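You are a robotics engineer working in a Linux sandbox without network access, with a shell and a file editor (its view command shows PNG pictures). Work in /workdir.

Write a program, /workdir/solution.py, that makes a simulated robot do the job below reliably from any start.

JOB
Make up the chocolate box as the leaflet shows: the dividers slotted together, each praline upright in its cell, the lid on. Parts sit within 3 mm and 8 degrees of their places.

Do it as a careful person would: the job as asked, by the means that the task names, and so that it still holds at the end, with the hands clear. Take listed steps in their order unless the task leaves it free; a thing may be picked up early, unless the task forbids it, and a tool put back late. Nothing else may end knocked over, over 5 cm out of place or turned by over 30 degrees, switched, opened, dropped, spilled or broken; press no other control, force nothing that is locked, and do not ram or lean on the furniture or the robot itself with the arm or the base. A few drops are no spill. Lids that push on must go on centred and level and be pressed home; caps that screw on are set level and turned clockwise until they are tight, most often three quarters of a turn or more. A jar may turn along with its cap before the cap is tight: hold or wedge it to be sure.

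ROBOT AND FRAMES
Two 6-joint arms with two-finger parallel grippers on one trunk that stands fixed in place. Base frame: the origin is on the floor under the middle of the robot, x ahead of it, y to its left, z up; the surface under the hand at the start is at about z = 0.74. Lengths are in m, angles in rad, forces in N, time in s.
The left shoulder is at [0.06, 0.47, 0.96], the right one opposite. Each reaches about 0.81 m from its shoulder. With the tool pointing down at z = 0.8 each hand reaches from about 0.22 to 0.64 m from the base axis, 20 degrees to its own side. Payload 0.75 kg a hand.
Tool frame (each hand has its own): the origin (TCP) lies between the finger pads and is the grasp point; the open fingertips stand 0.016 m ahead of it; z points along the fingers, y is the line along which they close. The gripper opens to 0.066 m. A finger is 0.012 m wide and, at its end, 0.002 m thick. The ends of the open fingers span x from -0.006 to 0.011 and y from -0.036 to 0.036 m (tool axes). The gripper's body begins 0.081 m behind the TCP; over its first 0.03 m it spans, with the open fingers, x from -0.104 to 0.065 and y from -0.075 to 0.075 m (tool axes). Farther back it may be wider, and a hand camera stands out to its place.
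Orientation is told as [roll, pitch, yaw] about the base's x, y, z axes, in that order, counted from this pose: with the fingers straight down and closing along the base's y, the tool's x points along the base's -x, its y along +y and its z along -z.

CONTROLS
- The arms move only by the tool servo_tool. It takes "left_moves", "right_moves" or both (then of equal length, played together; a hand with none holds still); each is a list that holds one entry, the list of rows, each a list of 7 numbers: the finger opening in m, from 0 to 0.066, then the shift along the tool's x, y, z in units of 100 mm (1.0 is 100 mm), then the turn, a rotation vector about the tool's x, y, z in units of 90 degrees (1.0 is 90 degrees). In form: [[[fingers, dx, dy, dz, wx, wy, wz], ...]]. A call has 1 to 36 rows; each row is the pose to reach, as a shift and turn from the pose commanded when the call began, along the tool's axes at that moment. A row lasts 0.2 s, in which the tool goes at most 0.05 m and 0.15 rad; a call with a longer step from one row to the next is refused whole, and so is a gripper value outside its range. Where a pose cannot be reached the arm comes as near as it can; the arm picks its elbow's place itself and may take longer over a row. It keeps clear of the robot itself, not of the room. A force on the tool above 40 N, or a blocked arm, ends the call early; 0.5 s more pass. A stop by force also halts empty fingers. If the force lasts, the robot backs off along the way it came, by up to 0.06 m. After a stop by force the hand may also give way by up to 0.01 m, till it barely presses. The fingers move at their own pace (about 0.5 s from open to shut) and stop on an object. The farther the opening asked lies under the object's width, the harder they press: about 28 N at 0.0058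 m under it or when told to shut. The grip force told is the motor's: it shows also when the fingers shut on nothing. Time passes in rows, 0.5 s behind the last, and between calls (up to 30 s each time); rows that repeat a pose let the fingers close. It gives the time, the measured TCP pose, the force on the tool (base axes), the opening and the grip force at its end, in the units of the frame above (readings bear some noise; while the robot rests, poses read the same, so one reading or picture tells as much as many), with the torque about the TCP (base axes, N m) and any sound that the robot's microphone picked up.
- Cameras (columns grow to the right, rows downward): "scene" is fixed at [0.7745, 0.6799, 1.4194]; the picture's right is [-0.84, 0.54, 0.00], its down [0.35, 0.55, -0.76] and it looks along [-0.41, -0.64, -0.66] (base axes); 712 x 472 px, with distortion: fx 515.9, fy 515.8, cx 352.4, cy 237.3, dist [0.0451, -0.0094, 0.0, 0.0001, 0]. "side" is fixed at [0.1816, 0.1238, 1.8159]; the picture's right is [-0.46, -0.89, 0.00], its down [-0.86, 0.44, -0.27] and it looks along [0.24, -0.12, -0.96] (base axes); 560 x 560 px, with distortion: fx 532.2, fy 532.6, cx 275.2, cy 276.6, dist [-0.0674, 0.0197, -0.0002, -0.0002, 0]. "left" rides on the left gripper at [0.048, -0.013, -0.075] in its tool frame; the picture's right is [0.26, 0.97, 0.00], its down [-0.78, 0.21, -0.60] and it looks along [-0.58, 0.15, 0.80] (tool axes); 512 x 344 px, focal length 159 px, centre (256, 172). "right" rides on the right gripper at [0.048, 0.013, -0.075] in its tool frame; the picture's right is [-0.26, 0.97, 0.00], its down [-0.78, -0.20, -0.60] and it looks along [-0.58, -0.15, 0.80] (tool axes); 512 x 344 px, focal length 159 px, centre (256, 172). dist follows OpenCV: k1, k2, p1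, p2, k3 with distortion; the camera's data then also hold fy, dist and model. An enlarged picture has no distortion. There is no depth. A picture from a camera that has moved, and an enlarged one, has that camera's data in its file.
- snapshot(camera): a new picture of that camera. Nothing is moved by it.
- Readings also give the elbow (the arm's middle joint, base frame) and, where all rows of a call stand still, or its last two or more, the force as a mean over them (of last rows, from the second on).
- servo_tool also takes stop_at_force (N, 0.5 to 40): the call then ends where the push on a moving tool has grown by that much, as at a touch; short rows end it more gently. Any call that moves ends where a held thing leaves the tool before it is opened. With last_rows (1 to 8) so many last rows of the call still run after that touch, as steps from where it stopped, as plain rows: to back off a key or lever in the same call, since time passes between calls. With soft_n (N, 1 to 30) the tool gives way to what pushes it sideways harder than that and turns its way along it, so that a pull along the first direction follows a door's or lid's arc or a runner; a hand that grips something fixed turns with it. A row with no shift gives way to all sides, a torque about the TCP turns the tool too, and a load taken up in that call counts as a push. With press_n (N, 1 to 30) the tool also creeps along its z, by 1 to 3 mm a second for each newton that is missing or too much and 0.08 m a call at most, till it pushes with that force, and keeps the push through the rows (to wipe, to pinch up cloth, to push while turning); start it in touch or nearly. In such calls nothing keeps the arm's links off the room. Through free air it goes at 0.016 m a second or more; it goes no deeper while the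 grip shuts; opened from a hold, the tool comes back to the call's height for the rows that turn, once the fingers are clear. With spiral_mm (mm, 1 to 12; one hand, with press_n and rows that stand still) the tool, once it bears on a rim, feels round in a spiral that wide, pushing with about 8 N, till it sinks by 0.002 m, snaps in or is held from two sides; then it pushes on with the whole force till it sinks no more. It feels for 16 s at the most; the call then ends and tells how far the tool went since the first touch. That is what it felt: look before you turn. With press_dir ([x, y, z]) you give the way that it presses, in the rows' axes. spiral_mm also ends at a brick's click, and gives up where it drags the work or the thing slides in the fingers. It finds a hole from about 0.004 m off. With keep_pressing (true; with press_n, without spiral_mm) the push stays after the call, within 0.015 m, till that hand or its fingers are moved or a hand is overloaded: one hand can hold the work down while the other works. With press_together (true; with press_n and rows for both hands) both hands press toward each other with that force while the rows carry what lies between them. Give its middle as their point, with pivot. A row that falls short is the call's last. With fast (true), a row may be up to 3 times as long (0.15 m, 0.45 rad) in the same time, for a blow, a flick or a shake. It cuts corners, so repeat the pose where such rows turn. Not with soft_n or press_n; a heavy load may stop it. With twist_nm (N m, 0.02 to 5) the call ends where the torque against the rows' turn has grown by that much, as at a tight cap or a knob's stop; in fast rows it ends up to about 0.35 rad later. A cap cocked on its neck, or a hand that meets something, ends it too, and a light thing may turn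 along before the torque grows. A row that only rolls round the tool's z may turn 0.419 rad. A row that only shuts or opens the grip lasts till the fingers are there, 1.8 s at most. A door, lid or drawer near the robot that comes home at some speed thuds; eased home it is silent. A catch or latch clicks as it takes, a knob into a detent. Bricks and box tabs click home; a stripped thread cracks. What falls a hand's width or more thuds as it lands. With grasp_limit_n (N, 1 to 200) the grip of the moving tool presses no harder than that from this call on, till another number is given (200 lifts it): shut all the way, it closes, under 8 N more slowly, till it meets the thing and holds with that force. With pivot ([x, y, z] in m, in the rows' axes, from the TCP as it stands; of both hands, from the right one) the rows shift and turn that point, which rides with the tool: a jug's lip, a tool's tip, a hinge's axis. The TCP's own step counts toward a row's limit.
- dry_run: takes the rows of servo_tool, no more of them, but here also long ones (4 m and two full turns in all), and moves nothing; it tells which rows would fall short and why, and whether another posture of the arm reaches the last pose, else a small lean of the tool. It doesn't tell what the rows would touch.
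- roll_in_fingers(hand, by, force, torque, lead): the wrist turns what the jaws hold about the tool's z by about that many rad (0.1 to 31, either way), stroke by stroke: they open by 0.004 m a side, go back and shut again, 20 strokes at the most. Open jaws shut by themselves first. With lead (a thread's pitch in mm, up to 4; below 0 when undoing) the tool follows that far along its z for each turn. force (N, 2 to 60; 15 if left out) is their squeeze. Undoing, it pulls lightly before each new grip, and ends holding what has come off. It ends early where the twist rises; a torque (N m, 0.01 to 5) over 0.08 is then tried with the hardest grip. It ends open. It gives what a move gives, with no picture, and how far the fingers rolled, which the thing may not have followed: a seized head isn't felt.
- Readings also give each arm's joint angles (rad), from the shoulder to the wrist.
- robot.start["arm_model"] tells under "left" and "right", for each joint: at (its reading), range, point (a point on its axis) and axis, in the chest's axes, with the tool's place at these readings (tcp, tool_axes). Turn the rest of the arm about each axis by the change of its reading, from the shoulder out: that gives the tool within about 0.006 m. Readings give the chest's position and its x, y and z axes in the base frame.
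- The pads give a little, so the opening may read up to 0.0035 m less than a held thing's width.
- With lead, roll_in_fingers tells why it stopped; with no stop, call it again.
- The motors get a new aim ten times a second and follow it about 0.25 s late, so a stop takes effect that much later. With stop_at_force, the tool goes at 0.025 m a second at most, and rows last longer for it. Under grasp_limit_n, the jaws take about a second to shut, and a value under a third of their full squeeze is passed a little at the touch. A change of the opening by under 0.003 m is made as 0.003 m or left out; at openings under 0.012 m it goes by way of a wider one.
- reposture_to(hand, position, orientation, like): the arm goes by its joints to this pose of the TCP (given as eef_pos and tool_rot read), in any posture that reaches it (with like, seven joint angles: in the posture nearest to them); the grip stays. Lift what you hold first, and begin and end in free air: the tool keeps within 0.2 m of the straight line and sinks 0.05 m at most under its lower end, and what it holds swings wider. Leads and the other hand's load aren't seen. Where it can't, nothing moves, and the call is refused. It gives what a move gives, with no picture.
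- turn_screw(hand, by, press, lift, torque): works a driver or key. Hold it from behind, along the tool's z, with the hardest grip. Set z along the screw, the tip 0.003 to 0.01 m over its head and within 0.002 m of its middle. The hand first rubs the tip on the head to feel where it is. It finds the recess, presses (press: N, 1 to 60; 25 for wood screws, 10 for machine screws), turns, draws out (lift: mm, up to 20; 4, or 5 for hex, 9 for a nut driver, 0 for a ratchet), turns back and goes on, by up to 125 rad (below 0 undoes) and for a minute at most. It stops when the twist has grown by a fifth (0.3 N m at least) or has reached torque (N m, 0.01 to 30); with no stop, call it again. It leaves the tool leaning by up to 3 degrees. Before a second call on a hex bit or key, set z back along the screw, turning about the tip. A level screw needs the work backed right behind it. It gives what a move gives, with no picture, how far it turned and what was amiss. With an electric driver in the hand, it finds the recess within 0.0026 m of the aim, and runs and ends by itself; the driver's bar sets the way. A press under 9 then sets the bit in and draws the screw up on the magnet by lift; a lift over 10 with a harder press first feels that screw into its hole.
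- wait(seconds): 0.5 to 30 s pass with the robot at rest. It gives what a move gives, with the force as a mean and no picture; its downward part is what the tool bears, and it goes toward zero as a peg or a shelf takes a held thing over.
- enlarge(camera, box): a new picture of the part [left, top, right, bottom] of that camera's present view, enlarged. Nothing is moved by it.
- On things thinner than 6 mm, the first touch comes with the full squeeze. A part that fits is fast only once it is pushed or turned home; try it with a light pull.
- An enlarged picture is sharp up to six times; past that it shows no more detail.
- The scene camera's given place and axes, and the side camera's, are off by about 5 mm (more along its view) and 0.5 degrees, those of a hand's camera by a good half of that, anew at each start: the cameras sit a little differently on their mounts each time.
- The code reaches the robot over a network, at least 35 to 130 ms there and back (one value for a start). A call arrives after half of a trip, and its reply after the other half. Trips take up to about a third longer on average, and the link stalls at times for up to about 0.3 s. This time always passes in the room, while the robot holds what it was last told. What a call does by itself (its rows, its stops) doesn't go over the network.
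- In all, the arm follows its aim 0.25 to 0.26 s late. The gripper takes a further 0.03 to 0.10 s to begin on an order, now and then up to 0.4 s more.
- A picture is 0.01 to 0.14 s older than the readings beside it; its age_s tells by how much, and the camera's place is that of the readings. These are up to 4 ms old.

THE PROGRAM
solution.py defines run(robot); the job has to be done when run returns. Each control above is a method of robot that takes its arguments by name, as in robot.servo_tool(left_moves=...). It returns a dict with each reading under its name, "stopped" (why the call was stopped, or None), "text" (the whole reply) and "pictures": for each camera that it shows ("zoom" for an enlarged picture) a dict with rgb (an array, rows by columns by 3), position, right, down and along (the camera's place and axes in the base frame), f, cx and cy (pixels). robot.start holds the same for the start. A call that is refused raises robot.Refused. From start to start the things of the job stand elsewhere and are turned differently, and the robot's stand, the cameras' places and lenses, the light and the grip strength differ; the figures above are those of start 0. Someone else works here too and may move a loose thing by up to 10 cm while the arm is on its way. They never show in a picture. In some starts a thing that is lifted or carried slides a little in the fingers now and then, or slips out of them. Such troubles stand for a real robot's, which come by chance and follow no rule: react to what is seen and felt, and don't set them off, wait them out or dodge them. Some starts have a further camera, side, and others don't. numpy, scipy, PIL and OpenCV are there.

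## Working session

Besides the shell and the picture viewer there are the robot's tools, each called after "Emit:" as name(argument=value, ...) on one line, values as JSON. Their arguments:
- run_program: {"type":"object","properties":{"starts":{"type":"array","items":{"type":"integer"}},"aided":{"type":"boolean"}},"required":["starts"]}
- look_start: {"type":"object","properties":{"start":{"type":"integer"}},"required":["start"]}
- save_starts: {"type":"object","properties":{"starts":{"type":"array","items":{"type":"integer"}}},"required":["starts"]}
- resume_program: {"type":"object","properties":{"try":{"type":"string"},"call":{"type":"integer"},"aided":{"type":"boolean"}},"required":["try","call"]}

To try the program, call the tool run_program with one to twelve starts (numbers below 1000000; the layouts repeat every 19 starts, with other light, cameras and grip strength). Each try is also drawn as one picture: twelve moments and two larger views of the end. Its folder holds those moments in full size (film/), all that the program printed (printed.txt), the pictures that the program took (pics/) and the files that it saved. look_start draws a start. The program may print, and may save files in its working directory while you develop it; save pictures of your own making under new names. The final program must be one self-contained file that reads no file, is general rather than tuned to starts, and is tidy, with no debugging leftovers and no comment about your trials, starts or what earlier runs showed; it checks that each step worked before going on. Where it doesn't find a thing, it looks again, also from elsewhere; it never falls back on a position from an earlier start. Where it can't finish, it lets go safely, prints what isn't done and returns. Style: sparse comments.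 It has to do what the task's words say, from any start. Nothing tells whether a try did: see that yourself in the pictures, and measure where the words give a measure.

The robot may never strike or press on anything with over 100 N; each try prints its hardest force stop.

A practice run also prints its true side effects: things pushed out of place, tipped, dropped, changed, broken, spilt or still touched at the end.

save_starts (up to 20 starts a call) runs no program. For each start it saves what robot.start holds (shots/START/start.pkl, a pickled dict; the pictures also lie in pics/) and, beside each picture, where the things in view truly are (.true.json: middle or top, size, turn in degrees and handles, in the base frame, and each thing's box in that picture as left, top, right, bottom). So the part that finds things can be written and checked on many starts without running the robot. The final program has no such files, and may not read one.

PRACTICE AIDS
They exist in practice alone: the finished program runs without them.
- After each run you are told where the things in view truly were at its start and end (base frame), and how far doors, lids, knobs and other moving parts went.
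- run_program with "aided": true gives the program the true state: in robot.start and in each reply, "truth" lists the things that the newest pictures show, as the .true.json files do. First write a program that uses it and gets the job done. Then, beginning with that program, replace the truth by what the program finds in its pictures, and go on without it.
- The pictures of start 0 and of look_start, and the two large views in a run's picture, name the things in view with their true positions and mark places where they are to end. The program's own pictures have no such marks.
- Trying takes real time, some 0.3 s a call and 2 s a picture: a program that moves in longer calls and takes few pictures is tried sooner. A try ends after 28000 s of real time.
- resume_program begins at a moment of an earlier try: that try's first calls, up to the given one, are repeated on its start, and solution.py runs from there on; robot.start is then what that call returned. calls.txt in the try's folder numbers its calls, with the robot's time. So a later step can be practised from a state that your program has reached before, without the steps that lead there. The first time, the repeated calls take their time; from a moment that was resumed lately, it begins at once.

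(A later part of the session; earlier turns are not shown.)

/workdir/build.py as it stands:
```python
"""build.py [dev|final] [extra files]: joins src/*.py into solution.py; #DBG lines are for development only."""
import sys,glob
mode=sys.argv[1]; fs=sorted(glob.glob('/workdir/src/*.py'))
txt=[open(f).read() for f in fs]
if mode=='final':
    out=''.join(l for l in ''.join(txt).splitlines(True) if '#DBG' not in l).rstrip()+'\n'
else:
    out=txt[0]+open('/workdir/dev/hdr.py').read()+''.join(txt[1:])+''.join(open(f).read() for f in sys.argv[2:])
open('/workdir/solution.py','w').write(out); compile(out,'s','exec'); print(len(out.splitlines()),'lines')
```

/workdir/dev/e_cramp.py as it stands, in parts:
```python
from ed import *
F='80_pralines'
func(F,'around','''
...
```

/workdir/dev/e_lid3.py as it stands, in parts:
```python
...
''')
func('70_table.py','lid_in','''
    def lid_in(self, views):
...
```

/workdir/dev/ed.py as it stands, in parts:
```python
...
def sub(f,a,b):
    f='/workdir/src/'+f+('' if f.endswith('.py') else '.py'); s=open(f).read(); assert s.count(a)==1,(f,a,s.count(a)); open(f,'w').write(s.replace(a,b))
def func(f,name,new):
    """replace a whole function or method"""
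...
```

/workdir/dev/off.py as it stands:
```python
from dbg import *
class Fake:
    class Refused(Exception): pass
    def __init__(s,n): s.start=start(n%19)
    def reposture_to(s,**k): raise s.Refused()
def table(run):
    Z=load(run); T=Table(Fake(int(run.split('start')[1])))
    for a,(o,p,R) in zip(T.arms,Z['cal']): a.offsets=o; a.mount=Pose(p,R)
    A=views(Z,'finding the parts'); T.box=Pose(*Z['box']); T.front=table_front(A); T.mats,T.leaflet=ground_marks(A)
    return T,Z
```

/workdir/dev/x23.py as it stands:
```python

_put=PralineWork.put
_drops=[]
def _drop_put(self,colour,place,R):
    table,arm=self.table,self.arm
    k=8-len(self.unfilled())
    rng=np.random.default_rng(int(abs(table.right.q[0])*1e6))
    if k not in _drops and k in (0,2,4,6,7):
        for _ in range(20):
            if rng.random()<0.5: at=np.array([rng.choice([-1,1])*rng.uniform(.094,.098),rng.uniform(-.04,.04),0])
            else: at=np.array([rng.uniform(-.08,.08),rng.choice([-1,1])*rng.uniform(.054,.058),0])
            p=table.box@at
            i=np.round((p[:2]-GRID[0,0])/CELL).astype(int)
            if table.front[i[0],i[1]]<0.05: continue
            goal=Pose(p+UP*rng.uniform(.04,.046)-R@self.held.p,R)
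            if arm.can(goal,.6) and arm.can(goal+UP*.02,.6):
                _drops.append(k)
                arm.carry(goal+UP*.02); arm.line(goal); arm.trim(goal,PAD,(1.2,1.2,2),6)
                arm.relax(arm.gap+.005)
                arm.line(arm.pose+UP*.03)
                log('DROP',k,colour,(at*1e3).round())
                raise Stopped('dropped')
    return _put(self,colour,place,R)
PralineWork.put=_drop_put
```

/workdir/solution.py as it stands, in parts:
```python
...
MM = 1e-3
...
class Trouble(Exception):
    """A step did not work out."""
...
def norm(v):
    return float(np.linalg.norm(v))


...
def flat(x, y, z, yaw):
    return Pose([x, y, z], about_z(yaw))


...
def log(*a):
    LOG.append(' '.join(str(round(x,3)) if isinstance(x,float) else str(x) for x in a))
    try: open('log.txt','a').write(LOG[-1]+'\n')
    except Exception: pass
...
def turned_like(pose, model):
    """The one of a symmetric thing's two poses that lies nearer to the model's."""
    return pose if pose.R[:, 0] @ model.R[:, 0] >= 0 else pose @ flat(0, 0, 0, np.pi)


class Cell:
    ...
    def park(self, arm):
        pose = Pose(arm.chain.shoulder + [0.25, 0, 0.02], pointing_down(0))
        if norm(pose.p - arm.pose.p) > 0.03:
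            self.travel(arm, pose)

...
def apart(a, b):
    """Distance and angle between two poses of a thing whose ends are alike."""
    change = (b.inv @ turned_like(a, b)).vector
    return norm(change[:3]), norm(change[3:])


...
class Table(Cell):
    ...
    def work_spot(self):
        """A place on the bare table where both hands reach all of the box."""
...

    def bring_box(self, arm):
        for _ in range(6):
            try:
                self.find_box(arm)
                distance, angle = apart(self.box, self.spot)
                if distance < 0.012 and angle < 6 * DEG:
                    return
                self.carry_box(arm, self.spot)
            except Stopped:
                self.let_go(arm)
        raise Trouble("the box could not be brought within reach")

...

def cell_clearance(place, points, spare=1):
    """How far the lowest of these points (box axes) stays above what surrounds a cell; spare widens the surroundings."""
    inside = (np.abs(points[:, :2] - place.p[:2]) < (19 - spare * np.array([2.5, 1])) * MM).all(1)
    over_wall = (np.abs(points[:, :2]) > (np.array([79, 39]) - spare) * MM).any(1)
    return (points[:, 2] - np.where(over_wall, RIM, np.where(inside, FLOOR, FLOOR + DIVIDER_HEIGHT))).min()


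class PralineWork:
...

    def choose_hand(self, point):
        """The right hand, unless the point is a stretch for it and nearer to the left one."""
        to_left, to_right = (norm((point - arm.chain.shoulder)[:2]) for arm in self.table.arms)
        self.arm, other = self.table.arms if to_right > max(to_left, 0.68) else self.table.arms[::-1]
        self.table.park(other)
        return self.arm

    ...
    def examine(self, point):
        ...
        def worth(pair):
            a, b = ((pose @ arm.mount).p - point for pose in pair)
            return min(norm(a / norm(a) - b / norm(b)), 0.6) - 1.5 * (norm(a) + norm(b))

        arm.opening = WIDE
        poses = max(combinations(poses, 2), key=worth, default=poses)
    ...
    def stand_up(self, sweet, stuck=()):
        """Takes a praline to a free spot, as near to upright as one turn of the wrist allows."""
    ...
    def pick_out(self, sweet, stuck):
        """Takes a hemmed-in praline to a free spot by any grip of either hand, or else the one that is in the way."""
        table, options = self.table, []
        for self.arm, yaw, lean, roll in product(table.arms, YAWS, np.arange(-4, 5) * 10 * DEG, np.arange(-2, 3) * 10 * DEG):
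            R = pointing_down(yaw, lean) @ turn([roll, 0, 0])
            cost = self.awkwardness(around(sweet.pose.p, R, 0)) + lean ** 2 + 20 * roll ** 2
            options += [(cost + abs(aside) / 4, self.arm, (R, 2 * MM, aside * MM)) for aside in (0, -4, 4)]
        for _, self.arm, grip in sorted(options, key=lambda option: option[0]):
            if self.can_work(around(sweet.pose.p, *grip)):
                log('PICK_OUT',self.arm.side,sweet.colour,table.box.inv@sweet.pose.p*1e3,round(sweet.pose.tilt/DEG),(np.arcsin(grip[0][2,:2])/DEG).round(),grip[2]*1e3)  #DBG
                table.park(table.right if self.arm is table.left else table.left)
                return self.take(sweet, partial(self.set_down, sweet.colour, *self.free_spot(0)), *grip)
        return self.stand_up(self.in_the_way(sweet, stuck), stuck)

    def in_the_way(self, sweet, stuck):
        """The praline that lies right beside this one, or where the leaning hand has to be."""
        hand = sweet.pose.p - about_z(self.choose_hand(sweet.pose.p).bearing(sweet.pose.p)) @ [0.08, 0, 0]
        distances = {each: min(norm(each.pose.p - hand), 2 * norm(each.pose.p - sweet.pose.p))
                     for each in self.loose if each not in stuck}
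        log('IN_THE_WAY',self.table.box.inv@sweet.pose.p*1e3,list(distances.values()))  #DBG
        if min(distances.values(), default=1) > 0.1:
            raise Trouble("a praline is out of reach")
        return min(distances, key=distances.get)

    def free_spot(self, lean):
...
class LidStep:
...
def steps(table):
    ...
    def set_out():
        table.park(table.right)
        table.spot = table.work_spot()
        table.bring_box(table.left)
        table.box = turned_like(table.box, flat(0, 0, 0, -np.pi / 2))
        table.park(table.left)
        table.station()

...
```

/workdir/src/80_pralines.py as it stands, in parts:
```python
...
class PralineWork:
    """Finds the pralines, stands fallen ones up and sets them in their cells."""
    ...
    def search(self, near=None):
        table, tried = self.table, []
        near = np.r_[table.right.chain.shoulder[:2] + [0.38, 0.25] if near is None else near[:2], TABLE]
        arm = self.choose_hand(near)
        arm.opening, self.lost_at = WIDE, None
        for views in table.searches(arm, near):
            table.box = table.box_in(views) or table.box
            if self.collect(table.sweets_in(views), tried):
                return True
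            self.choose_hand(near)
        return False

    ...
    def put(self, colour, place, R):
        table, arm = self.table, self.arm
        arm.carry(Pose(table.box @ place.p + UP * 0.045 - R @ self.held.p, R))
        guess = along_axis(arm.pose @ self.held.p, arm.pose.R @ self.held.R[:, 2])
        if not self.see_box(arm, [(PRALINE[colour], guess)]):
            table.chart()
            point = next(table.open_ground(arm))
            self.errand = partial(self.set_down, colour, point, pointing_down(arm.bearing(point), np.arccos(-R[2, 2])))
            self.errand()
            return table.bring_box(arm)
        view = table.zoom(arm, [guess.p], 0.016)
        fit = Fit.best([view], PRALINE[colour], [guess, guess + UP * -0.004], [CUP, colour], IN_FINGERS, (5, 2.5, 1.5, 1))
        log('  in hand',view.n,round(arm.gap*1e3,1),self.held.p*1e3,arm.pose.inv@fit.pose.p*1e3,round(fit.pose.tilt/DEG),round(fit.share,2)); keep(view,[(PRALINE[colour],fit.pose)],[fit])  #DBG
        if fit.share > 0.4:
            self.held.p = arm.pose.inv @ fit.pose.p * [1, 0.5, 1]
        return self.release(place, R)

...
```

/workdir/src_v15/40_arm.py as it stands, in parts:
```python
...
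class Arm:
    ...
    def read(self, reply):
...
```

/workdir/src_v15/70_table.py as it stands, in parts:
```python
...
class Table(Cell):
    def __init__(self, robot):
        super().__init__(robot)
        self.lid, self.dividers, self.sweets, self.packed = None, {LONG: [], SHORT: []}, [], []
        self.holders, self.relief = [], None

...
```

View /workdir/v/a.png

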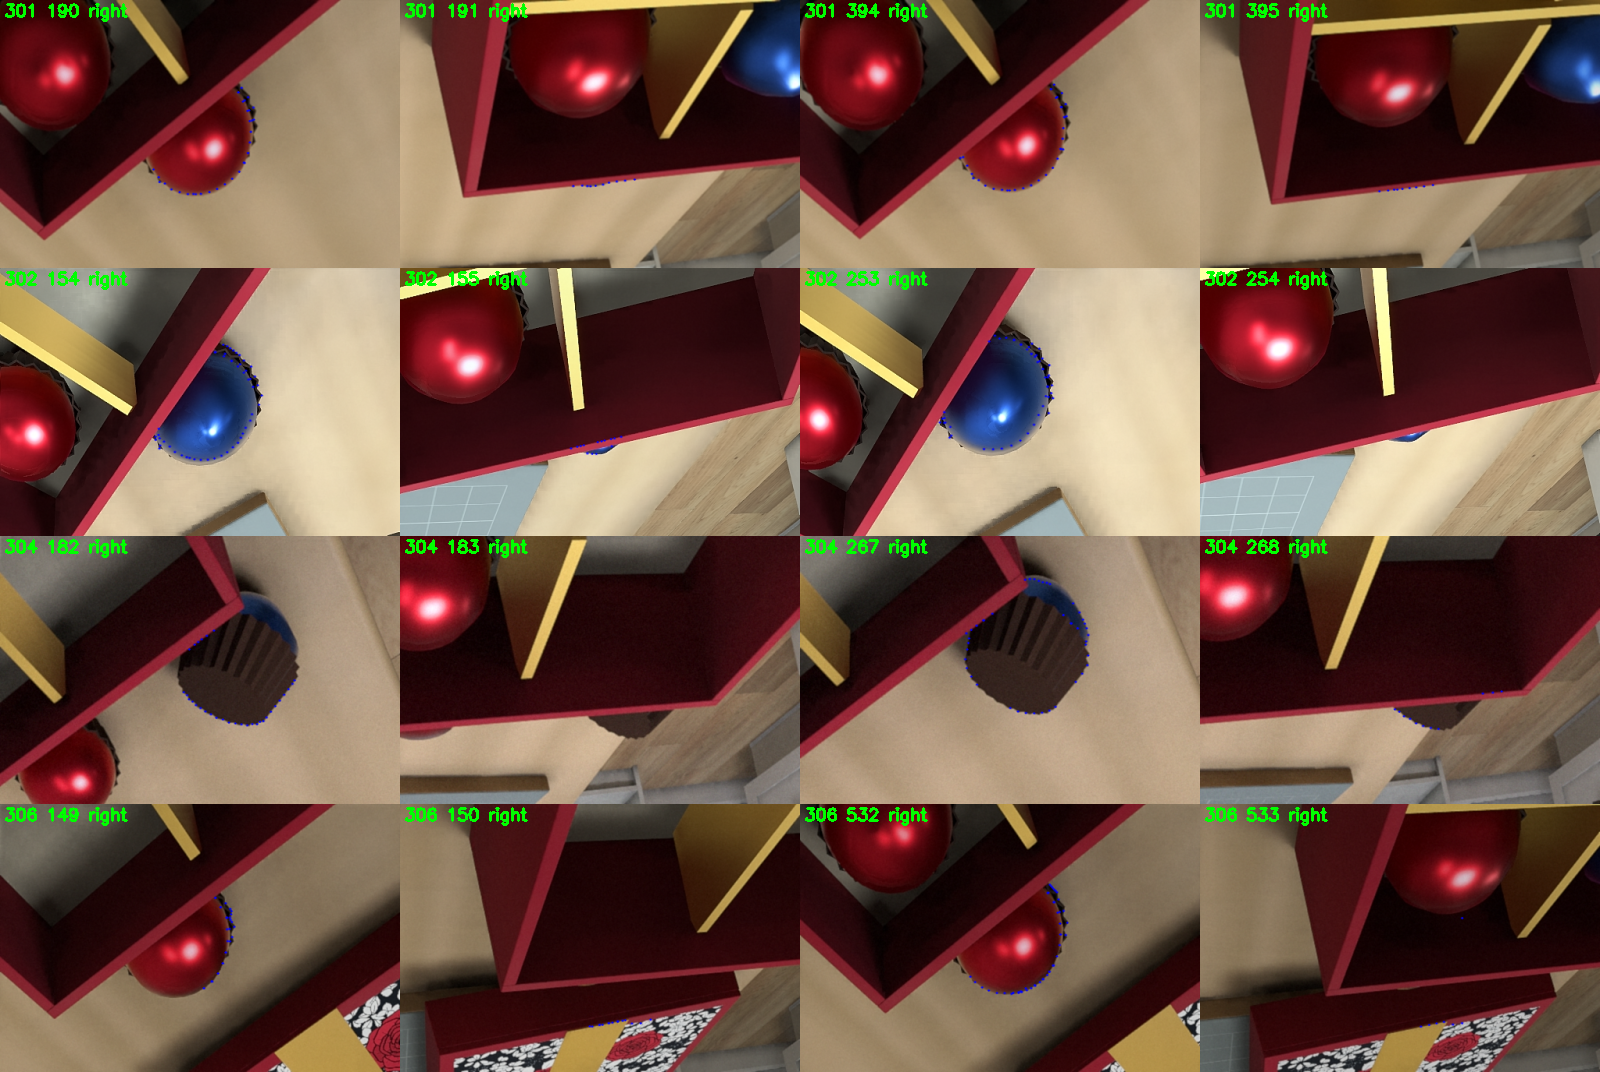

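```bash
cd /workdir && cp -r src src_v16 && cd dev && cat ed.py && sed -n 225,330p ../runs/054_start246/log.txt | grep -E "DROP|examine|PACK|stand|PICK|WAY" | cut -c1-170; cat cramp.py
```

```text
import re
def sub(f,a,b):
    f='/workdir/src/'+f+('' if f.endswith('.py') else '.py'); s=open(f).read(); assert s.count(a)==1,(f,a,s.count(a)); open(f,'w').write(s.replace(a,b))
def func(f,name,new):
    """replace a whole function or method"""
    f='/workdir/src/'+f+('' if f.endswith('.py') else '.py'); L=open(f).read().split('\n')
    i=[k for k,l in enumerate(L) if re.match(r'\s*def '+name+r'\(',l) and len(l)-len(l.lstrip())<=4]; assert len(i)==1,(name,i); i=i[0]
    ind=len(L[i])-len(L[i].lstrip()); j=i+1
    while j<len(L) and (not L[j].strip() or len(L[j])-len(L[j].lstrip())>ind): j+=1
    while not L[j-1].strip(): j-=1
    if new is None: L[i:j+(1 if ind else 2)]=[]
    else: L[i:j]=new.strip('\n').split('\n')
    open(f,'w').write('\n'.join(L))
PACK 2 [-20.   20.   14.2] 4.4 [array([60., 25.]), array([90., 25.])]
PACK 3 [20.  20.  14.2] 4.4 [array([75., 25.]), array([90., 25.])]
DROP 2 3 [ 29. -55.   0.]
examine [137, 138] [352.  30. 754.] 3 [351.92  32.63 751.9 ] 7 0.83 0.63
IN_THE_WAY [ 26.07 -56.3   15.07] [0.2708824576054775, 0.06354713566812044, 0.15676631232897692, 0.2387743740496112, 0.17366681505128842]
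stand_up 138 [345.  20. -40.] [ 370. -176.  746.]
examine [140, 141] [ 370. -176.  757.] 3 [ 366.57 -171.24  759.52] 95 0.96 0.82
PACK 3 [20.  20.  14.2] 4.4 [array([90., 25.]), array([90., 25.])]
PACK 4 [60.  20.  14.2] 4.8 [array([45., 25.]), array([75., 25.])]
stand_up 95 [ 38.  40. -40.] [ 370. -176.  746.]
examine [153, 154] [ 370. -176.  757.] 3 [ 369.62 -174.94  756.43] 3 0.82 0.62
PACK 3 [-60.  -20.   14.2] 3.6 [array([75., 20.]), array([-240.,   20.])]
DROP 4 3 [-17. -56.   0.]
examine [157, 158] [310.  52. 754.] 3 [311.98  55.91 751.47] 12 0.77 0.52
PACK 3 [-60.  -20.   14.2] 3.7 [array([89., 20.]), array([-240.,   20.])]
PACK 4 [-20.  -20.   14.2] 3.2 [array([75., 15.]), array([90., 15.])]
PACK 2 [ 20.  -20.   14.2] 3.1 [array([60., 15.]), array([90., 15.])]
examine [171, 172] [ 550. -148.  754.] 2 [ 548.51 -148.83  756.83] 2 1.01 0.75
PACK 2 [ 20.  -20.   14.2] 3.2 [array([60., 15.]), array([90., 15.])]
DROP 6 2 [97.  0.  0.]
examine [175, 176] [264. 132. 754.] 2 [273.87 123.52 751.25] 68 -1.21 0.0
examine [177, 178] [434.  38. 754.] 2 [438.46  42.55 750.9 ] 2 0.77 0.62
IN_THE_WAY [96.2  -3.36 13.84] [0.05410524673947051]
IN_THE_WAY [96.32 23.69 14.06] []
from off import *
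import types,builtins
from multiprocessing import Pool
def job(run):
    import dbg; dbg.log=lambda *a:None
    T,Z=table(run); T.box=level(T.box,TABLE); T.park=lambda a:None; T.lid=None
    W=PralineWork(T); got=[]; W.take=lambda s,e,*g: got.append(g)
    rng=np.random.default_rng(1); out=''; fails=[]
    spots=[(x,s*(41.5+g)) for x in(-70,-35,0,35,70) for s in(-1,1) for g in(11.5,16)]+[(s*(81.5+g),y) for y in(-30,0,30) for s in(-1,1) for g in(11.5,16)]
    n=0
    for x,y in spots:
        p=T.box@np.array([x,y,12.5])*[1,1,1] if 0 else T.box@(np.array([x,y,12.5])*MM)
        at=np.round((p[:2]-GRID[0,0])/CELL).astype(int)
        if T.front[at[0],at[1]]<0.002: continue
        a=rng.uniform(0,6.28); t=rng.choice([0,90,130,180])*DEG
        s=types.SimpleNamespace(colour=RED,pose=along_axis(p,np.array([np.cos(a)*np.sin(t),np.sin(a)*np.sin(t),np.cos(t)])))
        W.loose=[]; W.note(s); n+=1
        try: W.stand_up(s)
        except Trouble as e: fails.append((x,y,(p[:2]*1e3).round().tolist()))
    return run,T.box,n,fails
if __name__=='__main__':
    for r in Pool(4).imap(job,['053_start246','053_start245','053_start242','053_start243','053_start248','052_start239','052_start234','053_start249']): print(r[0],r[1],r[2],len(r[3]),r[3])
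```

```bash
cd /workdir/dev && cat > e_behind.py <<'EOF'
from ed import *
F='80_pralines'
sub(F,'''def cell_clearance(''','''def beside_box(point):
    """How far a point (box axes) lies outside the box's walls."""
    return (np.abs(point[:2]) - [81.5 * MM, 41.5 * MM]).max()


def cell_clearance(''')
func(F,'choose_hand','''
    def use(self, arm):
        self.arm = arm
        self.table.park(self.table.right if arm is self.table.left else self.table.left)
        return arm

    def choose_hand(self, point):
        """The right hand, unless the point is a stretch for it or close behind the box, and easier for the left one."""
        table = self.table
        ways = [(arm.chain.shoulder - point) * [1, 1, 0] for arm in table.arms]
        left_free, right_free = (beside_box(table.box.inv @ (point + 0.02 * way / norm(way))) > 4 * MM for way in ways)
        if left_free and not right_free and norm(ways[0]) < 0.62 and beside_box(table.box.inv @ point) > 0:
            return self.use(table.left)
        return self.use(table.left if norm(ways[1]) > max(norm(ways[0]), 0.68) else table.right)
''')
sub(F,'''            a, b = ((pose @ arm.mount).p - point for pose in pair)
            return min(norm(a / norm(a) - b / norm(b)), 0.6) - 1.5 * (norm(a) + norm(b))
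''','''            a, b = ((pose @ arm.mount).p - point for pose in pair)
            hidden = sum(max(0, 1 - beside_box(table.box.inv @ (point + 0.016 * ray / ray[2])) / 0.012) for ray in (a, b))
            return min(norm(a / norm(a) - b / norm(b)), 0.6) - 1.5 * (norm(a) + norm(b)) - 0.5 * hidden
''')
sub(F,'''                table.park(table.right if self.arm is table.left else table.left)
''','''                self.use(self.arm)
''')
sub(F,'''        return self.stand_up(self.in_the_way(sweet, stuck), stuck)
''','''        neighbour = self.in_the_way(sweet, stuck)
        if neighbour:
            return self.stand_up(neighbour, stuck)
        if apart(table.box, table.work_spot())[0] < 0.015:
            raise Trouble("a praline is out of reach")
        log('MAKE_ROOM')  #DBG
        return table.set_out()
''')
sub(F,'''"""Takes a hemmed-in praline to a free spot by any grip of either hand, or else the one that is in the way."""''',
 '''"""Takes a hemmed-in praline to a free spot by any grip of either hand, or else moves what is in the way."""''')
sub(F,'''        if min(distances.values(), default=1) > 0.1:
            raise Trouble("a praline is out of reach")
        return min(distances, key=distances.get)
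''','''        return min(distances, key=distances.get) if min(distances.values(), default=1) < 0.1 else None
''')
sub(F,'''"""The praline that lies right beside this one, or where the leaning hand has to be."""''','''"""The praline, if any, that lies right beside this one or where the leaning hand has to be."""''')
sub('70_table','''    def bring_box(self, arm):
''','''    def set_out(self):
        """Brings the box to a free place within reach of both hands."""
        self.park(self.right)
        self.spot = self.work_spot()
        self.bring_box(self.left)
        self.park(self.left)

    def bring_box(self, arm):
''')
sub('90_run','''        table.park(table.right)
        table.spot = table.work_spot()
        table.bring_box(table.left)
        table.box = turned_like(table.box, flat(0, 0, 0, -np.pi / 2))
        table.park(table.left)
''','''        table.set_out()
        table.box = turned_like(table.box, flat(0, 0, 0, -np.pi / 2))
''')
EOF
python3 e_behind.py && cd .. && python3 build.py final && awk 'length>125' solution.py; grep -n "dividers\[" src/*.py | cut -c1-170; grep -n "self.spot\|table.spot" src/*.py
```

```text
2354 lines
src/70_table.py:141:        self.dividers[kind] = []
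src/70_table.py:146:        self.dividers[kind] = [Fit(views, kind, guess, [SHINE], STANDING, (3, 2), 3 * MM).pose for guess in guesses]
src/70_table.py:157:        self.holders = self.dividers[LONG] + self.dividers[SHORT]
src/75_dividers.py:85:        if self.lost_at is not None or not table.dividers[kind]:
src/75_dividers.py:87:        pose = self.handy(table.dividers[kind].pop())
src/75_dividers.py:108:            if self.table.dividers[self.kind]:
src/70_table.py:193:        self.spot = self.work_spot()
src/70_table.py:201:                distance, angle = apart(self.box, self.spot)
src/70_table.py:204:                self.carry_box(arm, self.spot)
```

```bash
cd /workdir/dev && cat > e_b2.py <<'EOF'
from ed import *
F='80_pralines'
sub(F,'''                return True
            self.choose_hand(near)
''','''                return True
            self.use(arm)
''')
sub(F,'return table.bring_box(arm)','return table.bring_box(self.use(arm))')
sub('70_table','self.holders, self.relief = [], None','self.holders, self.relief, self.spot = [], None, None')
EOF
python3 e_b2.py && sed -i 's/T.park=lambda a:None;/T.park=lambda a:None; T.set_out=lambda:print("room",run,T.box,T.work_spot());/' cramp.py && time python3 cramp.py 2>&1 | grep -v -E "^(stand_up|PICK_OUT|spot|IN_THE_WAY|MAKE)" | cut -c1-200
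```

```text
room 053_start242 <[314.1   2.7 740. ] [ -0.  -0. -91.]> <[330.   4. 740.] [ 0.  0. 90.]>
room 053_start242 <[314.1   2.7 740. ] [ -0.  -0. -91.]> <[350.  38. 740.] [  0.    0.  172.5]>
room 053_start245 <[292.3  28.6 740. ] [  0.    0.  -67.3]> <[316.  44. 740.] [  0.   0. 120.]>
room 053_start245 <[292.3  28.6 740. ] [  0.    0.  -67.3]> <[312.  44. 740.] [  0.   0. 120.]>
room 053_start245 <[292.3  28.6 740. ] [  0.    0.  -67.3]> <[312.  46. 740.] [  0.    0.  127.5]>
room 053_start245 <[292.3  28.6 740. ] [  0.    0.  -67.3]> <[304.  42. 740.] [  0.    0.  127.5]>
room 052_start239 <[322.6  75.6 740. ] [  0.    0.  -30.1]> <[336.  94. 740.] [  0.   0. 150.]>
room 052_start239 <[322.6  75.6 740. ] [  0.    0.  -30.1]> <[358.  88. 740.] [  0.   0. 150.]>
053_start246 <[357.2 108.3 740. ] [  0.    0.  -29.9]> 32 0 []
053_start245 <[292.3  28.6 740. ] [  0.    0.  -67.3]> 32 0 []
053_start242 <[314.1   2.7 740. ] [ -0.  -0. -91.]> 32 0 []
053_start243 <[344.7  93.1 740. ] [  0.   0. -46.]> 32 0 []
053_start248 <[362.2  50.6 740. ] [  0.    0.  -89.4]> 32 0 []
052_start239 <[322.6  75.6 740. ] [  0.    0.  -30.1]> 32 0 []
052_start234 <[393.3  77.1 740. ] [  0.    0.  -29.2]> 31 0 []
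053_start249 <[306.9  28.7 740. ] [ -0.   -0.  -90.2]> 32 0 []
real	1m31.378s
user	2m56.722s
sys	0m1.028s
```

```bash
cd /workdir && python3 - <<'EOF'
s=open('dev/x23.py').read()
s=s.replace("if rng.random()<0.5: at=np.array([rng.choice([-1,1])*","if rng.random()<0.6: at=np.array([rng.choice([-1,-1,1])*")
s+='''
_fetch=PralineWork.fetch
_room=[]
def _room_fetch(self,colour,place):
    if 6 in _drops and not _room:
        _room.append(1); log('FORCED MAKE_ROOM',self.table.box,self.table.work_spot())
        self.table.set_out(); log('ROOM MADE',self.table.box)
    return _fetch(self,colour,place)
PralineWork.fetch=_room_fetch
'''
open('dev/x24.py','w').write(s)
EOF
python3 build.py dev dev/x24.py
```

```text
2488 lines
```

Emit:
run_program(starts=[246,301,302,304,306,308,309,310], aided=true)

```text
start 246: the program ran to its end; ended at 1099 s after 853 calls; force stops 0; side effects: none; picture: runs/055_start246/film.png
truly, at the start (base frame, m): chocolate box middle [0.489, 0.162, 0.755], turned 78.0 degrees; long divider middle [0.556, 0.43, 0.756], turned -89.0 degrees; short divider middle [0.485, 0.509, 0.756], turned -89.0 degrees; short divider middle [0.487, 0.389, 0.756], turned -89.0 degrees; short divider middle [0.422, 0.378, 0.756], turned -89.0 degrees; red praline middle [0.383, -0.045, 0.756], turned 37.0 degrees; gold praline middle [0.434, -0.232, 0.756], turned 74.0 degrees; blue praline middle [0.53, -0.025, 0.757], turned 117.0 degrees; white praline middle [0.469, -0.029, 0.756], turned -58.0 degrees; blue praline middle [0.322, 0.029, 0.75], turned -91.0 degrees; white praline middle [0.333, -0.275, 0.756], turned 135.0 degrees; gold praline middle [0.557, -0.154, 0.756], turned -17.0 degrees; red praline middle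 [0.443, 0.01, 0.75], turned 117.0 degrees; chocolate box lid middle [0.34, 0.374, 0.765], turned -101.0 degrees; chocolate box parts board middle [0.423, -0.144, 0.743], turned -91.0 degrees
truly, at the end (base frame, m): chocolate box middle [0.389, 0.086, 0.755], turned 149.0 degrees; long divider middle [0.388, 0.086, 0.753], turned -30.0 degrees; short divider middle [0.423, 0.066, 0.753], turned -120.0 degrees; short divider middle [0.389, 0.086, 0.753], turned 59.0 degrees; short divider middle [0.354, 0.107, 0.754], turned 59.0 degrees; red praline middle [0.432, 0.039, 0.753], turned -32.0 degrees; gold praline middle [0.382, 0.113, 0.753], turned 119.0 degrees; blue praline middle [0.417, 0.093, 0.754], turned 115.0 degrees; white praline middle [0.362, 0.079, 0.753], turned -45.0 degrees; blue praline middle [0.328, 0.1, 0.754], turned -15.0 degrees; white praline middle [0.451, 0.073, 0.753], turned 120.0 degrees; gold praline middle [0.396, 0.059, 0.753], turned 16.0 degrees; red praline middle [0.348, 0.134, 0.753], turned 87.0 degrees; chocolate box lid middle [0.388, 0.086, 0.776], turned -31.0 degrees; chocolate box parts board middle [0.438, 0.448, 0.746], turned -89.0 degrees; chocolate box parts board middle [0.423, -0.144, 0.743], turned -91.0 degrees
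Backing off: stopped in row 7 (right hand): the held thing left the tool.
The chocolate box is made up.

start 301: the program ran to its end; ended at 948 s after 789 calls; force stops 0; side effects: none; picture: runs/055_start301/film.png
truly, at the start (base frame, m): chocolate box middle [0.522, 0.086, 0.755], turned 147.0 degrees; long divider middle [0.55, 0.314, 0.756], turned -99.0 degrees; short divider middle [0.494, 0.404, 0.756], turned -99.0 degrees; short divider middle [0.475, 0.285, 0.756], turned -99.0 degrees; short divider middle [0.409, 0.285, 0.756], turned -99.0 degrees; red praline middle [0.496, -0.109, 0.756], turned -31.0 degrees; gold praline middle [0.403, -0.293, 0.756], turned 30.0 degrees; blue praline middle [0.426, -0.34, 0.757], turned -130.0 degrees; white praline middle [0.308, -0.102, 0.756], turned -29.0 degrees; blue praline middle [0.448, -0.207, 0.757], turned 30.0 degrees; white praline middle [0.52, -0.225, 0.756], turned -176.0 degrees; gold praline middle [0.528, -0.271, 0.756], turned 79.0 degrees; red praline middle [0.574, -0.297, 0.756], turned 78.0 degrees; chocolate box lid middle [0.382, 0.475, 0.765], turned -135.0 degrees; chocolate box parts board middle [0.455, -0.225, 0.743], turned -87.0 degrees; chocolate box parts board middle [0.44, 0.351, 0.746], turned -99.0 degrees
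truly, at the end (base frame, m): chocolate box middle [0.409, 0.113, 0.755], turned 151.0 degrees; long divider middle [0.41, 0.113, 0.753], turned -29.0 degrees; short divider middle [0.41, 0.113, 0.753], turned 62.0 degrees; short divider middle [0.445, 0.093, 0.753], turned -120.0 degrees; short divider middle [0.375, 0.133, 0.753], turned -119.0 degrees; red praline middle [0.367, 0.159, 0.753], turned 45.0 degrees; gold praline middle [0.402, 0.14, 0.753], turned 107.0 degrees; blue praline middle [0.348, 0.125, 0.754], turned 75.0 degrees; white praline middle [0.472, 0.1, 0.753], turned 17.0 degrees; blue praline middle [0.437, 0.12, 0.754], turned 112.0 degrees; white praline middle [0.383, 0.105, 0.753], turned -111.0 degrees; gold praline middle [0.416, 0.085, 0.753], turned 81.0 degrees; red praline middle [0.452, 0.066, 0.753], turned 83.0 degrees; chocolate box lid middle [0.408, 0.113, 0.776], turned -29.0 degrees; chocolate box parts board middle [0.442, 0.351, 0.746], turned -99.0 degrees; chocolate box parts board middle [0.455, -0.225, 0.743], turned -87.0 degrees
The chocolate box is made up.

start 302: the program ran to its end; ended at 1089 s after 856 calls; force stops 0; side effects: none; picture: runs/055_start302/film.png
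truly, at the start (base frame, m): chocolate box middle [0.468, 0.045, 0.755], turned -76.0 degrees; long divider middle [0.515, 0.274, 0.756], turned -90.0 degrees; short divider middle [0.444, 0.354, 0.756], turned -90.0 degrees; short divider middle [0.445, 0.234, 0.756], turned -90.0 degrees; short divider middle [0.381, 0.223, 0.756], turned -90.0 degrees; red praline middle [0.391, -0.405, 0.756], turned -91.0 degrees; gold praline middle [0.355, -0.149, 0.756], turned 134.0 degrees; blue praline middle [0.391, -0.323, 0.757], turned 24.0 degrees; white praline middle [0.269, -0.178, 0.756], turned -49.0 degrees; blue praline middle [0.501, -0.304, 0.757], turned -111.0 degrees; white praline middle [0.466, -0.378, 0.756], turned -84.0 degrees; gold praline middle [0.522, -0.177, 0.756], turned -111.0 degrees; red praline middle [0.454, -0.214, 0.756], turned -31.0 degrees; chocolate box lid middle [0.373, 0.399, 0.765], turned 83.0 degrees; chocolate box parts board middle [0.396, -0.278, 0.743], turned -93.0 degrees; chocolate box parts board middle [0.4, 0.293, 0.746], turned -90.0 degrees
truly, at the end (base frame, m): chocolate box middle [0.271, 0.047, 0.755], turned -82.0 degrees; long divider middle [0.271, 0.048, 0.753], turned -82.0 degrees; short divider middle [0.266, 0.087, 0.753], turned 8.0 degrees; short divider middle [0.276, 0.008, 0.753], turned 10.0 degrees; short divider middle [0.271, 0.048, 0.753], turned 8.0 degrees; red praline middle [0.26, -0.015, 0.753], turned 22.0 degrees; gold praline middle [0.288, 0.07, 0.753], turned 142.0 degrees; blue praline middle [0.244, 0.103, 0.754], turned -98.0 degrees; white praline middle [0.299, -0.01, 0.753], turned -55.0 degrees; blue praline middle [0.293, 0.03, 0.754], turned -74.0 degrees; white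 praline middle [0.251, 0.064, 0.753], turned -64.0 degrees; gold praline middle [0.256, 0.025, 0.753], turned -80.0 degrees; red praline middle [0.284, 0.109, 0.753], turned 6.0 degrees; chocolate box lid middle [0.271, 0.047, 0.776], turned -82.0 degrees; chocolate box parts board middle [0.402, 0.294, 0.746], turned -89.0 degrees; chocolate box parts board middle [0.396, -0.278, 0.743], turned -93.0 degrees
The chocolate box is made up.

start 304: the program ran to its end; ended at 1136 s after 835 calls; force stops 0; side effects: none; picture: runs/055_start304/film.png
truly, at the start (base frame, m): chocolate box middle [0.457, 0.015, 0.755], turned -112.0 degrees; long divider middle [0.558, 0.287, 0.756], turned -102.0 degrees; short divider middle [0.507, 0.38, 0.756], turned -102.0 degrees; short divider middle [0.482, 0.263, 0.756], turned -102.0 degrees; short divider middle [0.416, 0.267, 0.756], turned -102.0 degrees; red praline middle [0.374, -0.179, 0.756], turned -118.0 degrees; gold praline middle [0.29, -0.151, 0.753], turned -178.0 degrees; blue praline middle [0.31, -0.217, 0.757], turned -153.0 degrees; white praline middle [0.507, -0.338, 0.756], turned 77.0 degrees; blue praline middle [0.583, -0.221, 0.757], turned -34.0 degrees; white praline middle [0.521, -0.279, 0.756], turned 93.0 degrees; gold praline middle [0.326, -0.328, 0.756], turned 179.0 degrees; red praline middle [0.418, -0.289, 0.756], turned 136.0 degrees; chocolate box lid middle [0.354, 0.351, 0.765], turned -102.0 degrees; chocolate box parts board middle [0.456, -0.265, 0.743], turned -77.0 degrees; chocolate box parts board middle [0.45, 0.331, 0.746], turned -102.0 degrees
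truly, at the end (base frame, m): chocolate box middle [0.31, 0.029, 0.755], turned -91.0 degrees; long divider middle [0.311, 0.029, 0.753], turned -91.0 degrees; short divider middle [0.31, 0.029, 0.753], turned -1.0 degrees; short divider middle [0.309, -0.011, 0.754], turned 179.0 degrees; short divider middle [0.311, 0.068, 0.754], turned 180.0 degrees; red praline middle [0.331, 0.09, 0.753], turned -105.0 degrees; gold praline middle [0.452, -0.213, 0.756], turned 120.0 degrees; blue praline middle [0.329, 0.009, 0.754], turned 159.0 degrees; white praline middle [0.33, -0.03, 0.753], turned 107.0 degrees; blue praline middle [0.318, 0.125, 0.772], turned 41.0 degrees; white praline middle [0.521, -0.279, 0.756], turned 93.0 degrees; gold praline middle [0.331, 0.048, 0.753], turned -167.0 degrees; red praline middle [0.316, 0.123, 0.75], turned 166.0 degrees; chocolate box lid middle [0.352, 0.352, 0.765], turned -102.0 degrees; chocolate box parts board middle [0.447, 0.332, 0.746], turned -102.0 degrees; chocolate box parts board middle [0.456, -0.265, 0.743], turned -77.0 degrees
Giving up: a praline is not found. Not done: the pralines, checking the filling, the lid.

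start 306: the program ran to its end; ended at 1218 s after 928 calls; force stops 0; side effects: none; picture: runs/055_start306/film.png
truly, at the start (base frame, m): chocolate box middle [0.465, 0.044, 0.755], turned -91.0 degrees; long divider middle [0.55, 0.292, 0.756], turned -90.0 degrees; short divider middle [0.48, 0.373, 0.756], turned -90.0 degrees; short divider middle [0.479, 0.253, 0.756], turned -90.0 degrees; short divider middle [0.414, 0.243, 0.756], turned -90.0 degrees; red praline middle [0.318, -0.335, 0.756], turned 123.0 degrees; gold praline middle [0.449, -0.388, 0.753], turned -113.0 degrees; blue praline middle [0.52, -0.281, 0.757], turned -40.0 degrees; white praline middle [0.332, -0.274, 0.756], turned 103.0 degrees; blue praline middle [0.396, -0.355, 0.757], turned -33.0 degrees; white praline middle [0.313, -0.232, 0.756], turned -174.0 degrees; gold praline middle [0.435, -0.196, 0.756], turned -34.0 degrees; red praline middle [0.586, -0.277, 0.756], turned 94.0 degrees; chocolate box lid middle [0.312, 0.249, 0.764], turned 93.0 degrees; chocolate box parts board middle [0.448, -0.24, 0.743], turned -90.0 degrees; chocolate box parts board middle [0.435, 0.313, 0.746], turned -90.0 degrees
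truly, at the end (base frame, m): chocolate box middle [0.343, 0.04, 0.755], turned -67.0 degrees; long divider middle [0.343, 0.041, 0.753], turned -67.0 degrees; short divider middle [0.343, 0.041, 0.753], turned -157.0 degrees; short divider middle [0.327, 0.077, 0.753], turned -157.0 degrees; short divider middle [0.359, 0.004, 0.753], turned -155.0 degrees; red praline middle [0.348, -0.023, 0.753], turned -115.0 degrees; gold praline middle [0.332, 0.014, 0.753], turned 159.0 degrees; blue praline middle [0.368, 0.03, 0.754], turned 3.0 degrees; white praline middle [0.384, -0.008, 0.753], turned 140.0 degrees; blue praline middle [0.302, 0.089, 0.754], turned -141.0 degrees; white praline middle [0.318, 0.051, 0.753], turned -169.0 degrees; gold praline middle [0.354, 0.067, 0.753], turned 4.0 degrees; red praline middle [0.339, 0.103, 0.753], turned 162.0 degrees; chocolate box lid middle [0.343, 0.041, 0.776], turned -67.0 degrees; chocolate box parts board middle [0.439, 0.313, 0.746], turned -90.0 degrees; chocolate box parts board middle [0.448, -0.24, 0.743], turned -90.0 degrees
The chocolate box is made up.

start 308: the program ran to its end; ended at 986 s after 793 calls; force stops 0; side effects: none; picture: runs/055_start308/film.png
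truly, at the start (base frame, m): chocolate box middle [0.498, 0.15, 0.755], turned 138.0 degrees; long divider middle [0.539, 0.391, 0.756], turned -93.0 degrees; short divider middle [0.473, 0.474, 0.756], turned -93.0 degrees; short divider middle [0.467, 0.354, 0.756], turned -93.0 degrees; short divider middle [0.402, 0.348, 0.756], turned -93.0 degrees; red praline middle [0.33, -0.011, 0.756], turned 171.0 degrees; gold praline middle [0.404, -0.213, 0.756], turned -50.0 degrees; blue praline middle [0.594, -0.226, 0.757], turned 154.0 degrees; white praline middle [0.414, -0.277, 0.756], turned -54.0 degrees; blue praline middle [0.459, -0.21, 0.757], turned -151.0 degrees; white praline middle [0.39, -0.005, 0.756], turned 64.0 degrees; gold praline middle [0.595, -0.165, 0.756], turned 29.0 degrees; red praline middle [0.544, -0.14, 0.756], turned 108.0 degrees; chocolate box lid middle [0.363, 0.488, 0.765], turned -29.0 degrees; chocolate box parts board middle [0.459, -0.148, 0.743], turned -97.0 degrees; chocolate box parts board middle [0.425, 0.417, 0.746], turned -93.0 degrees
truly, at the end (base frame, m): chocolate box middle [0.378, 0.09, 0.755], turned 127.0 degrees; long divider middle [0.377, 0.09, 0.753], turned -53.0 degrees; short divider middle [0.378, 0.09, 0.753], turned -144.0 degrees; short divider middle [0.354, 0.122, 0.753], turned 36.0 degrees; short divider middle [0.402, 0.058, 0.753], turned 34.0 degrees; red praline middle [0.397, 0.03, 0.753], turned 97.0 degrees; gold praline middle [0.381, 0.117, 0.753], turned -57.0 degrees; blue praline middle [0.406, 0.086, 0.754], turned 161.0 degrees; white praline middle [0.43, 0.054, 0.753], turned -47.0 degrees; blue praline middle [0.327, 0.126, 0.754], turned 125.0 degrees; white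 praline middle [0.351, 0.095, 0.753], turned 43.0 degrees; gold praline middle [0.374, 0.063, 0.753], turned 5.0 degrees; red praline middle [0.357, 0.149, 0.753], turned 130.0 degrees; chocolate box lid middle [0.377, 0.09, 0.776], turned -53.0 degrees; chocolate box parts board middle [0.42, 0.417, 0.746], turned -93.0 degrees; chocolate box parts board middle [0.459, -0.149, 0.743], turned -97.0 degrees
The chocolate box is made up.

start 309: the program ran to its end; ended at 1146 s after 905 calls; force stops 0; side effects: none; picture: runs/055_start309/film.png
truly, at the start (base frame, m): chocolate box middle [0.491, 0.096, 0.755], turned -26.0 degrees; long divider middle [0.571, 0.342, 0.756], turned -87.0 degrees; short divider middle [0.497, 0.417, 0.756], turned -87.0 degrees; short divider middle [0.504, 0.298, 0.756], turned -87.0 degrees; short divider middle [0.44, 0.284, 0.756], turned -87.0 degrees; red praline middle [0.36, -0.317, 0.756], turned -16.0 degrees; gold praline middle [0.561, -0.235, 0.756], turned -120.0 degrees; blue praline middle [0.465, -0.129, 0.757], turned 67.0 degrees; white praline middle [0.597, -0.032, 0.75], turned 165.0 degrees; blue praline middle [0.448, -0.336, 0.757], turned 11.0 degrees; white praline middle [0.573, -0.172, 0.756], turned 21.0 degrees; gold praline middle [0.467, -0.278, 0.756], turned -116.0 degrees; red praline middle [0.3, -0.324, 0.756], turned -123.0 degrees; chocolate box lid middle [0.374, 0.418, 0.765], turned -174.0 degrees; chocolate box parts board middle [0.443, -0.208, 0.743], turned -91.0 degrees; chocolate box parts board middle [0.455, 0.355, 0.746], turned -87.0 degrees
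truly, at the end (base frame, m): chocolate box middle [0.357, 0.039, 0.755], turned -7.0 degrees; long divider middle [0.357, 0.039, 0.753], turned -7.0 degrees; short divider middle [0.357, 0.038, 0.753], turned -97.0 degrees; short divider middle [0.397, 0.033, 0.753], turned -97.0 degrees; short divider middle [0.318, 0.043, 0.753], turned -97.0 degrees; red praline middle [0.415, 0.011, 0.753], turned 27.0 degrees; gold praline middle [0.375, 0.017, 0.753], turned -81.0 degrees; blue praline middle [0.38, 0.054, 0.754], turned 150.0 degrees; white praline middle [0.336, 0.021, 0.753], turned -147.0 degrees; blue praline middle [0.296, 0.025, 0.754], turned 32.0 degrees; white praline middle [0.419, 0.051, 0.753], turned 134.0 degrees; gold praline middle [0.339, 0.06, 0.753], turned -17.0 degrees; red praline middle [0.301, 0.065, 0.753], turned -18.0 degrees; chocolate box lid middle [0.357, 0.039, 0.776], turned -7.0 degrees; chocolate box parts board middle [0.451, 0.355, 0.746], turned -87.0 degrees; chocolate box parts board middle [0.443, -0.208, 0.743], turned -91.0 degrees
The chocolate box is made up.

start 310: the program ran to its end; ended at 1069 s after 891 calls; force stops 0; side effects: none; picture: runs/055_start310/film.png
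truly, at the start (base frame, m): chocolate box middle [0.502, 0.14, 0.755], turned -114.0 degrees; long divider middle [0.613, 0.37, 0.756], turned -90.0 degrees; short divider middle [0.543, 0.45, 0.756], turned -90.0 degrees; short divider middle [0.543, 0.33, 0.756], turned -90.0 degrees; short divider middle [0.478, 0.32, 0.756], turned -90.0 degrees; red praline middle [0.537, -0.17, 0.756], turned 89.0 degrees; gold praline middle [0.356, -0.039, 0.753], turned -109.0 degrees; blue praline middle [0.339, -0.269, 0.755], turned 108.0 degrees; white praline middle [0.6, -0.213, 0.756], turned -158.0 degrees; blue praline middle [0.362, -0.186, 0.757], turned -68.0 degrees; white praline middle [0.46, -0.158, 0.756], turned -105.0 degrees; gold praline middle [0.659, -0.154, 0.753], turned 170.0 degrees; red praline middle [0.483, -0.337, 0.754], turned -6.0 degrees; chocolate box lid middle [0.399, 0.379, 0.765], turned 91.0 degrees; chocolate box parts board middle [0.498, -0.19, 0.743], turned -90.0 degrees; chocolate box parts board middle [0.498, 0.39, 0.746], turned -90.0 degrees
truly, at the end (base frame, m): chocolate box middle [0.368, 0.041, 0.755], turned -91.0 degrees; long divider middle [0.368, 0.041, 0.753], turned -91.0 degrees; short divider middle [0.368, 0.041, 0.754], turned -1.0 degrees; short divider middle [0.369, 0.081, 0.753], turned -1.0 degrees; short divider middle [0.368, 0.001, 0.753], turned -1.0 degrees; red praline middle [0.389, 0.1, 0.753], turned 90.0 degrees; gold praline middle [0.389, 0.06, 0.753], turned 154.0 degrees; blue praline middle [0.348, 0.101, 0.754], turned 133.0 degrees; white praline middle [0.349, 0.06, 0.753], turned 171.0 degrees; blue praline middle [0.387, 0.021, 0.754], turned -98.0 degrees; white praline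 middle [0.387, -0.02, 0.753], turned -165.0 degrees; gold praline middle [0.348, 0.022, 0.753], turned -75.0 degrees; red praline middle [0.348, -0.019, 0.753], turned 8.0 degrees; chocolate box lid middle [0.368, 0.042, 0.776], turned -90.0 degrees; chocolate box parts board middle [0.498, 0.39, 0.746], turned -90.0 degrees; chocolate box parts board middle [0.498, -0.19, 0.743], turned -90.0 degrees
The chocolate box is made up.
```

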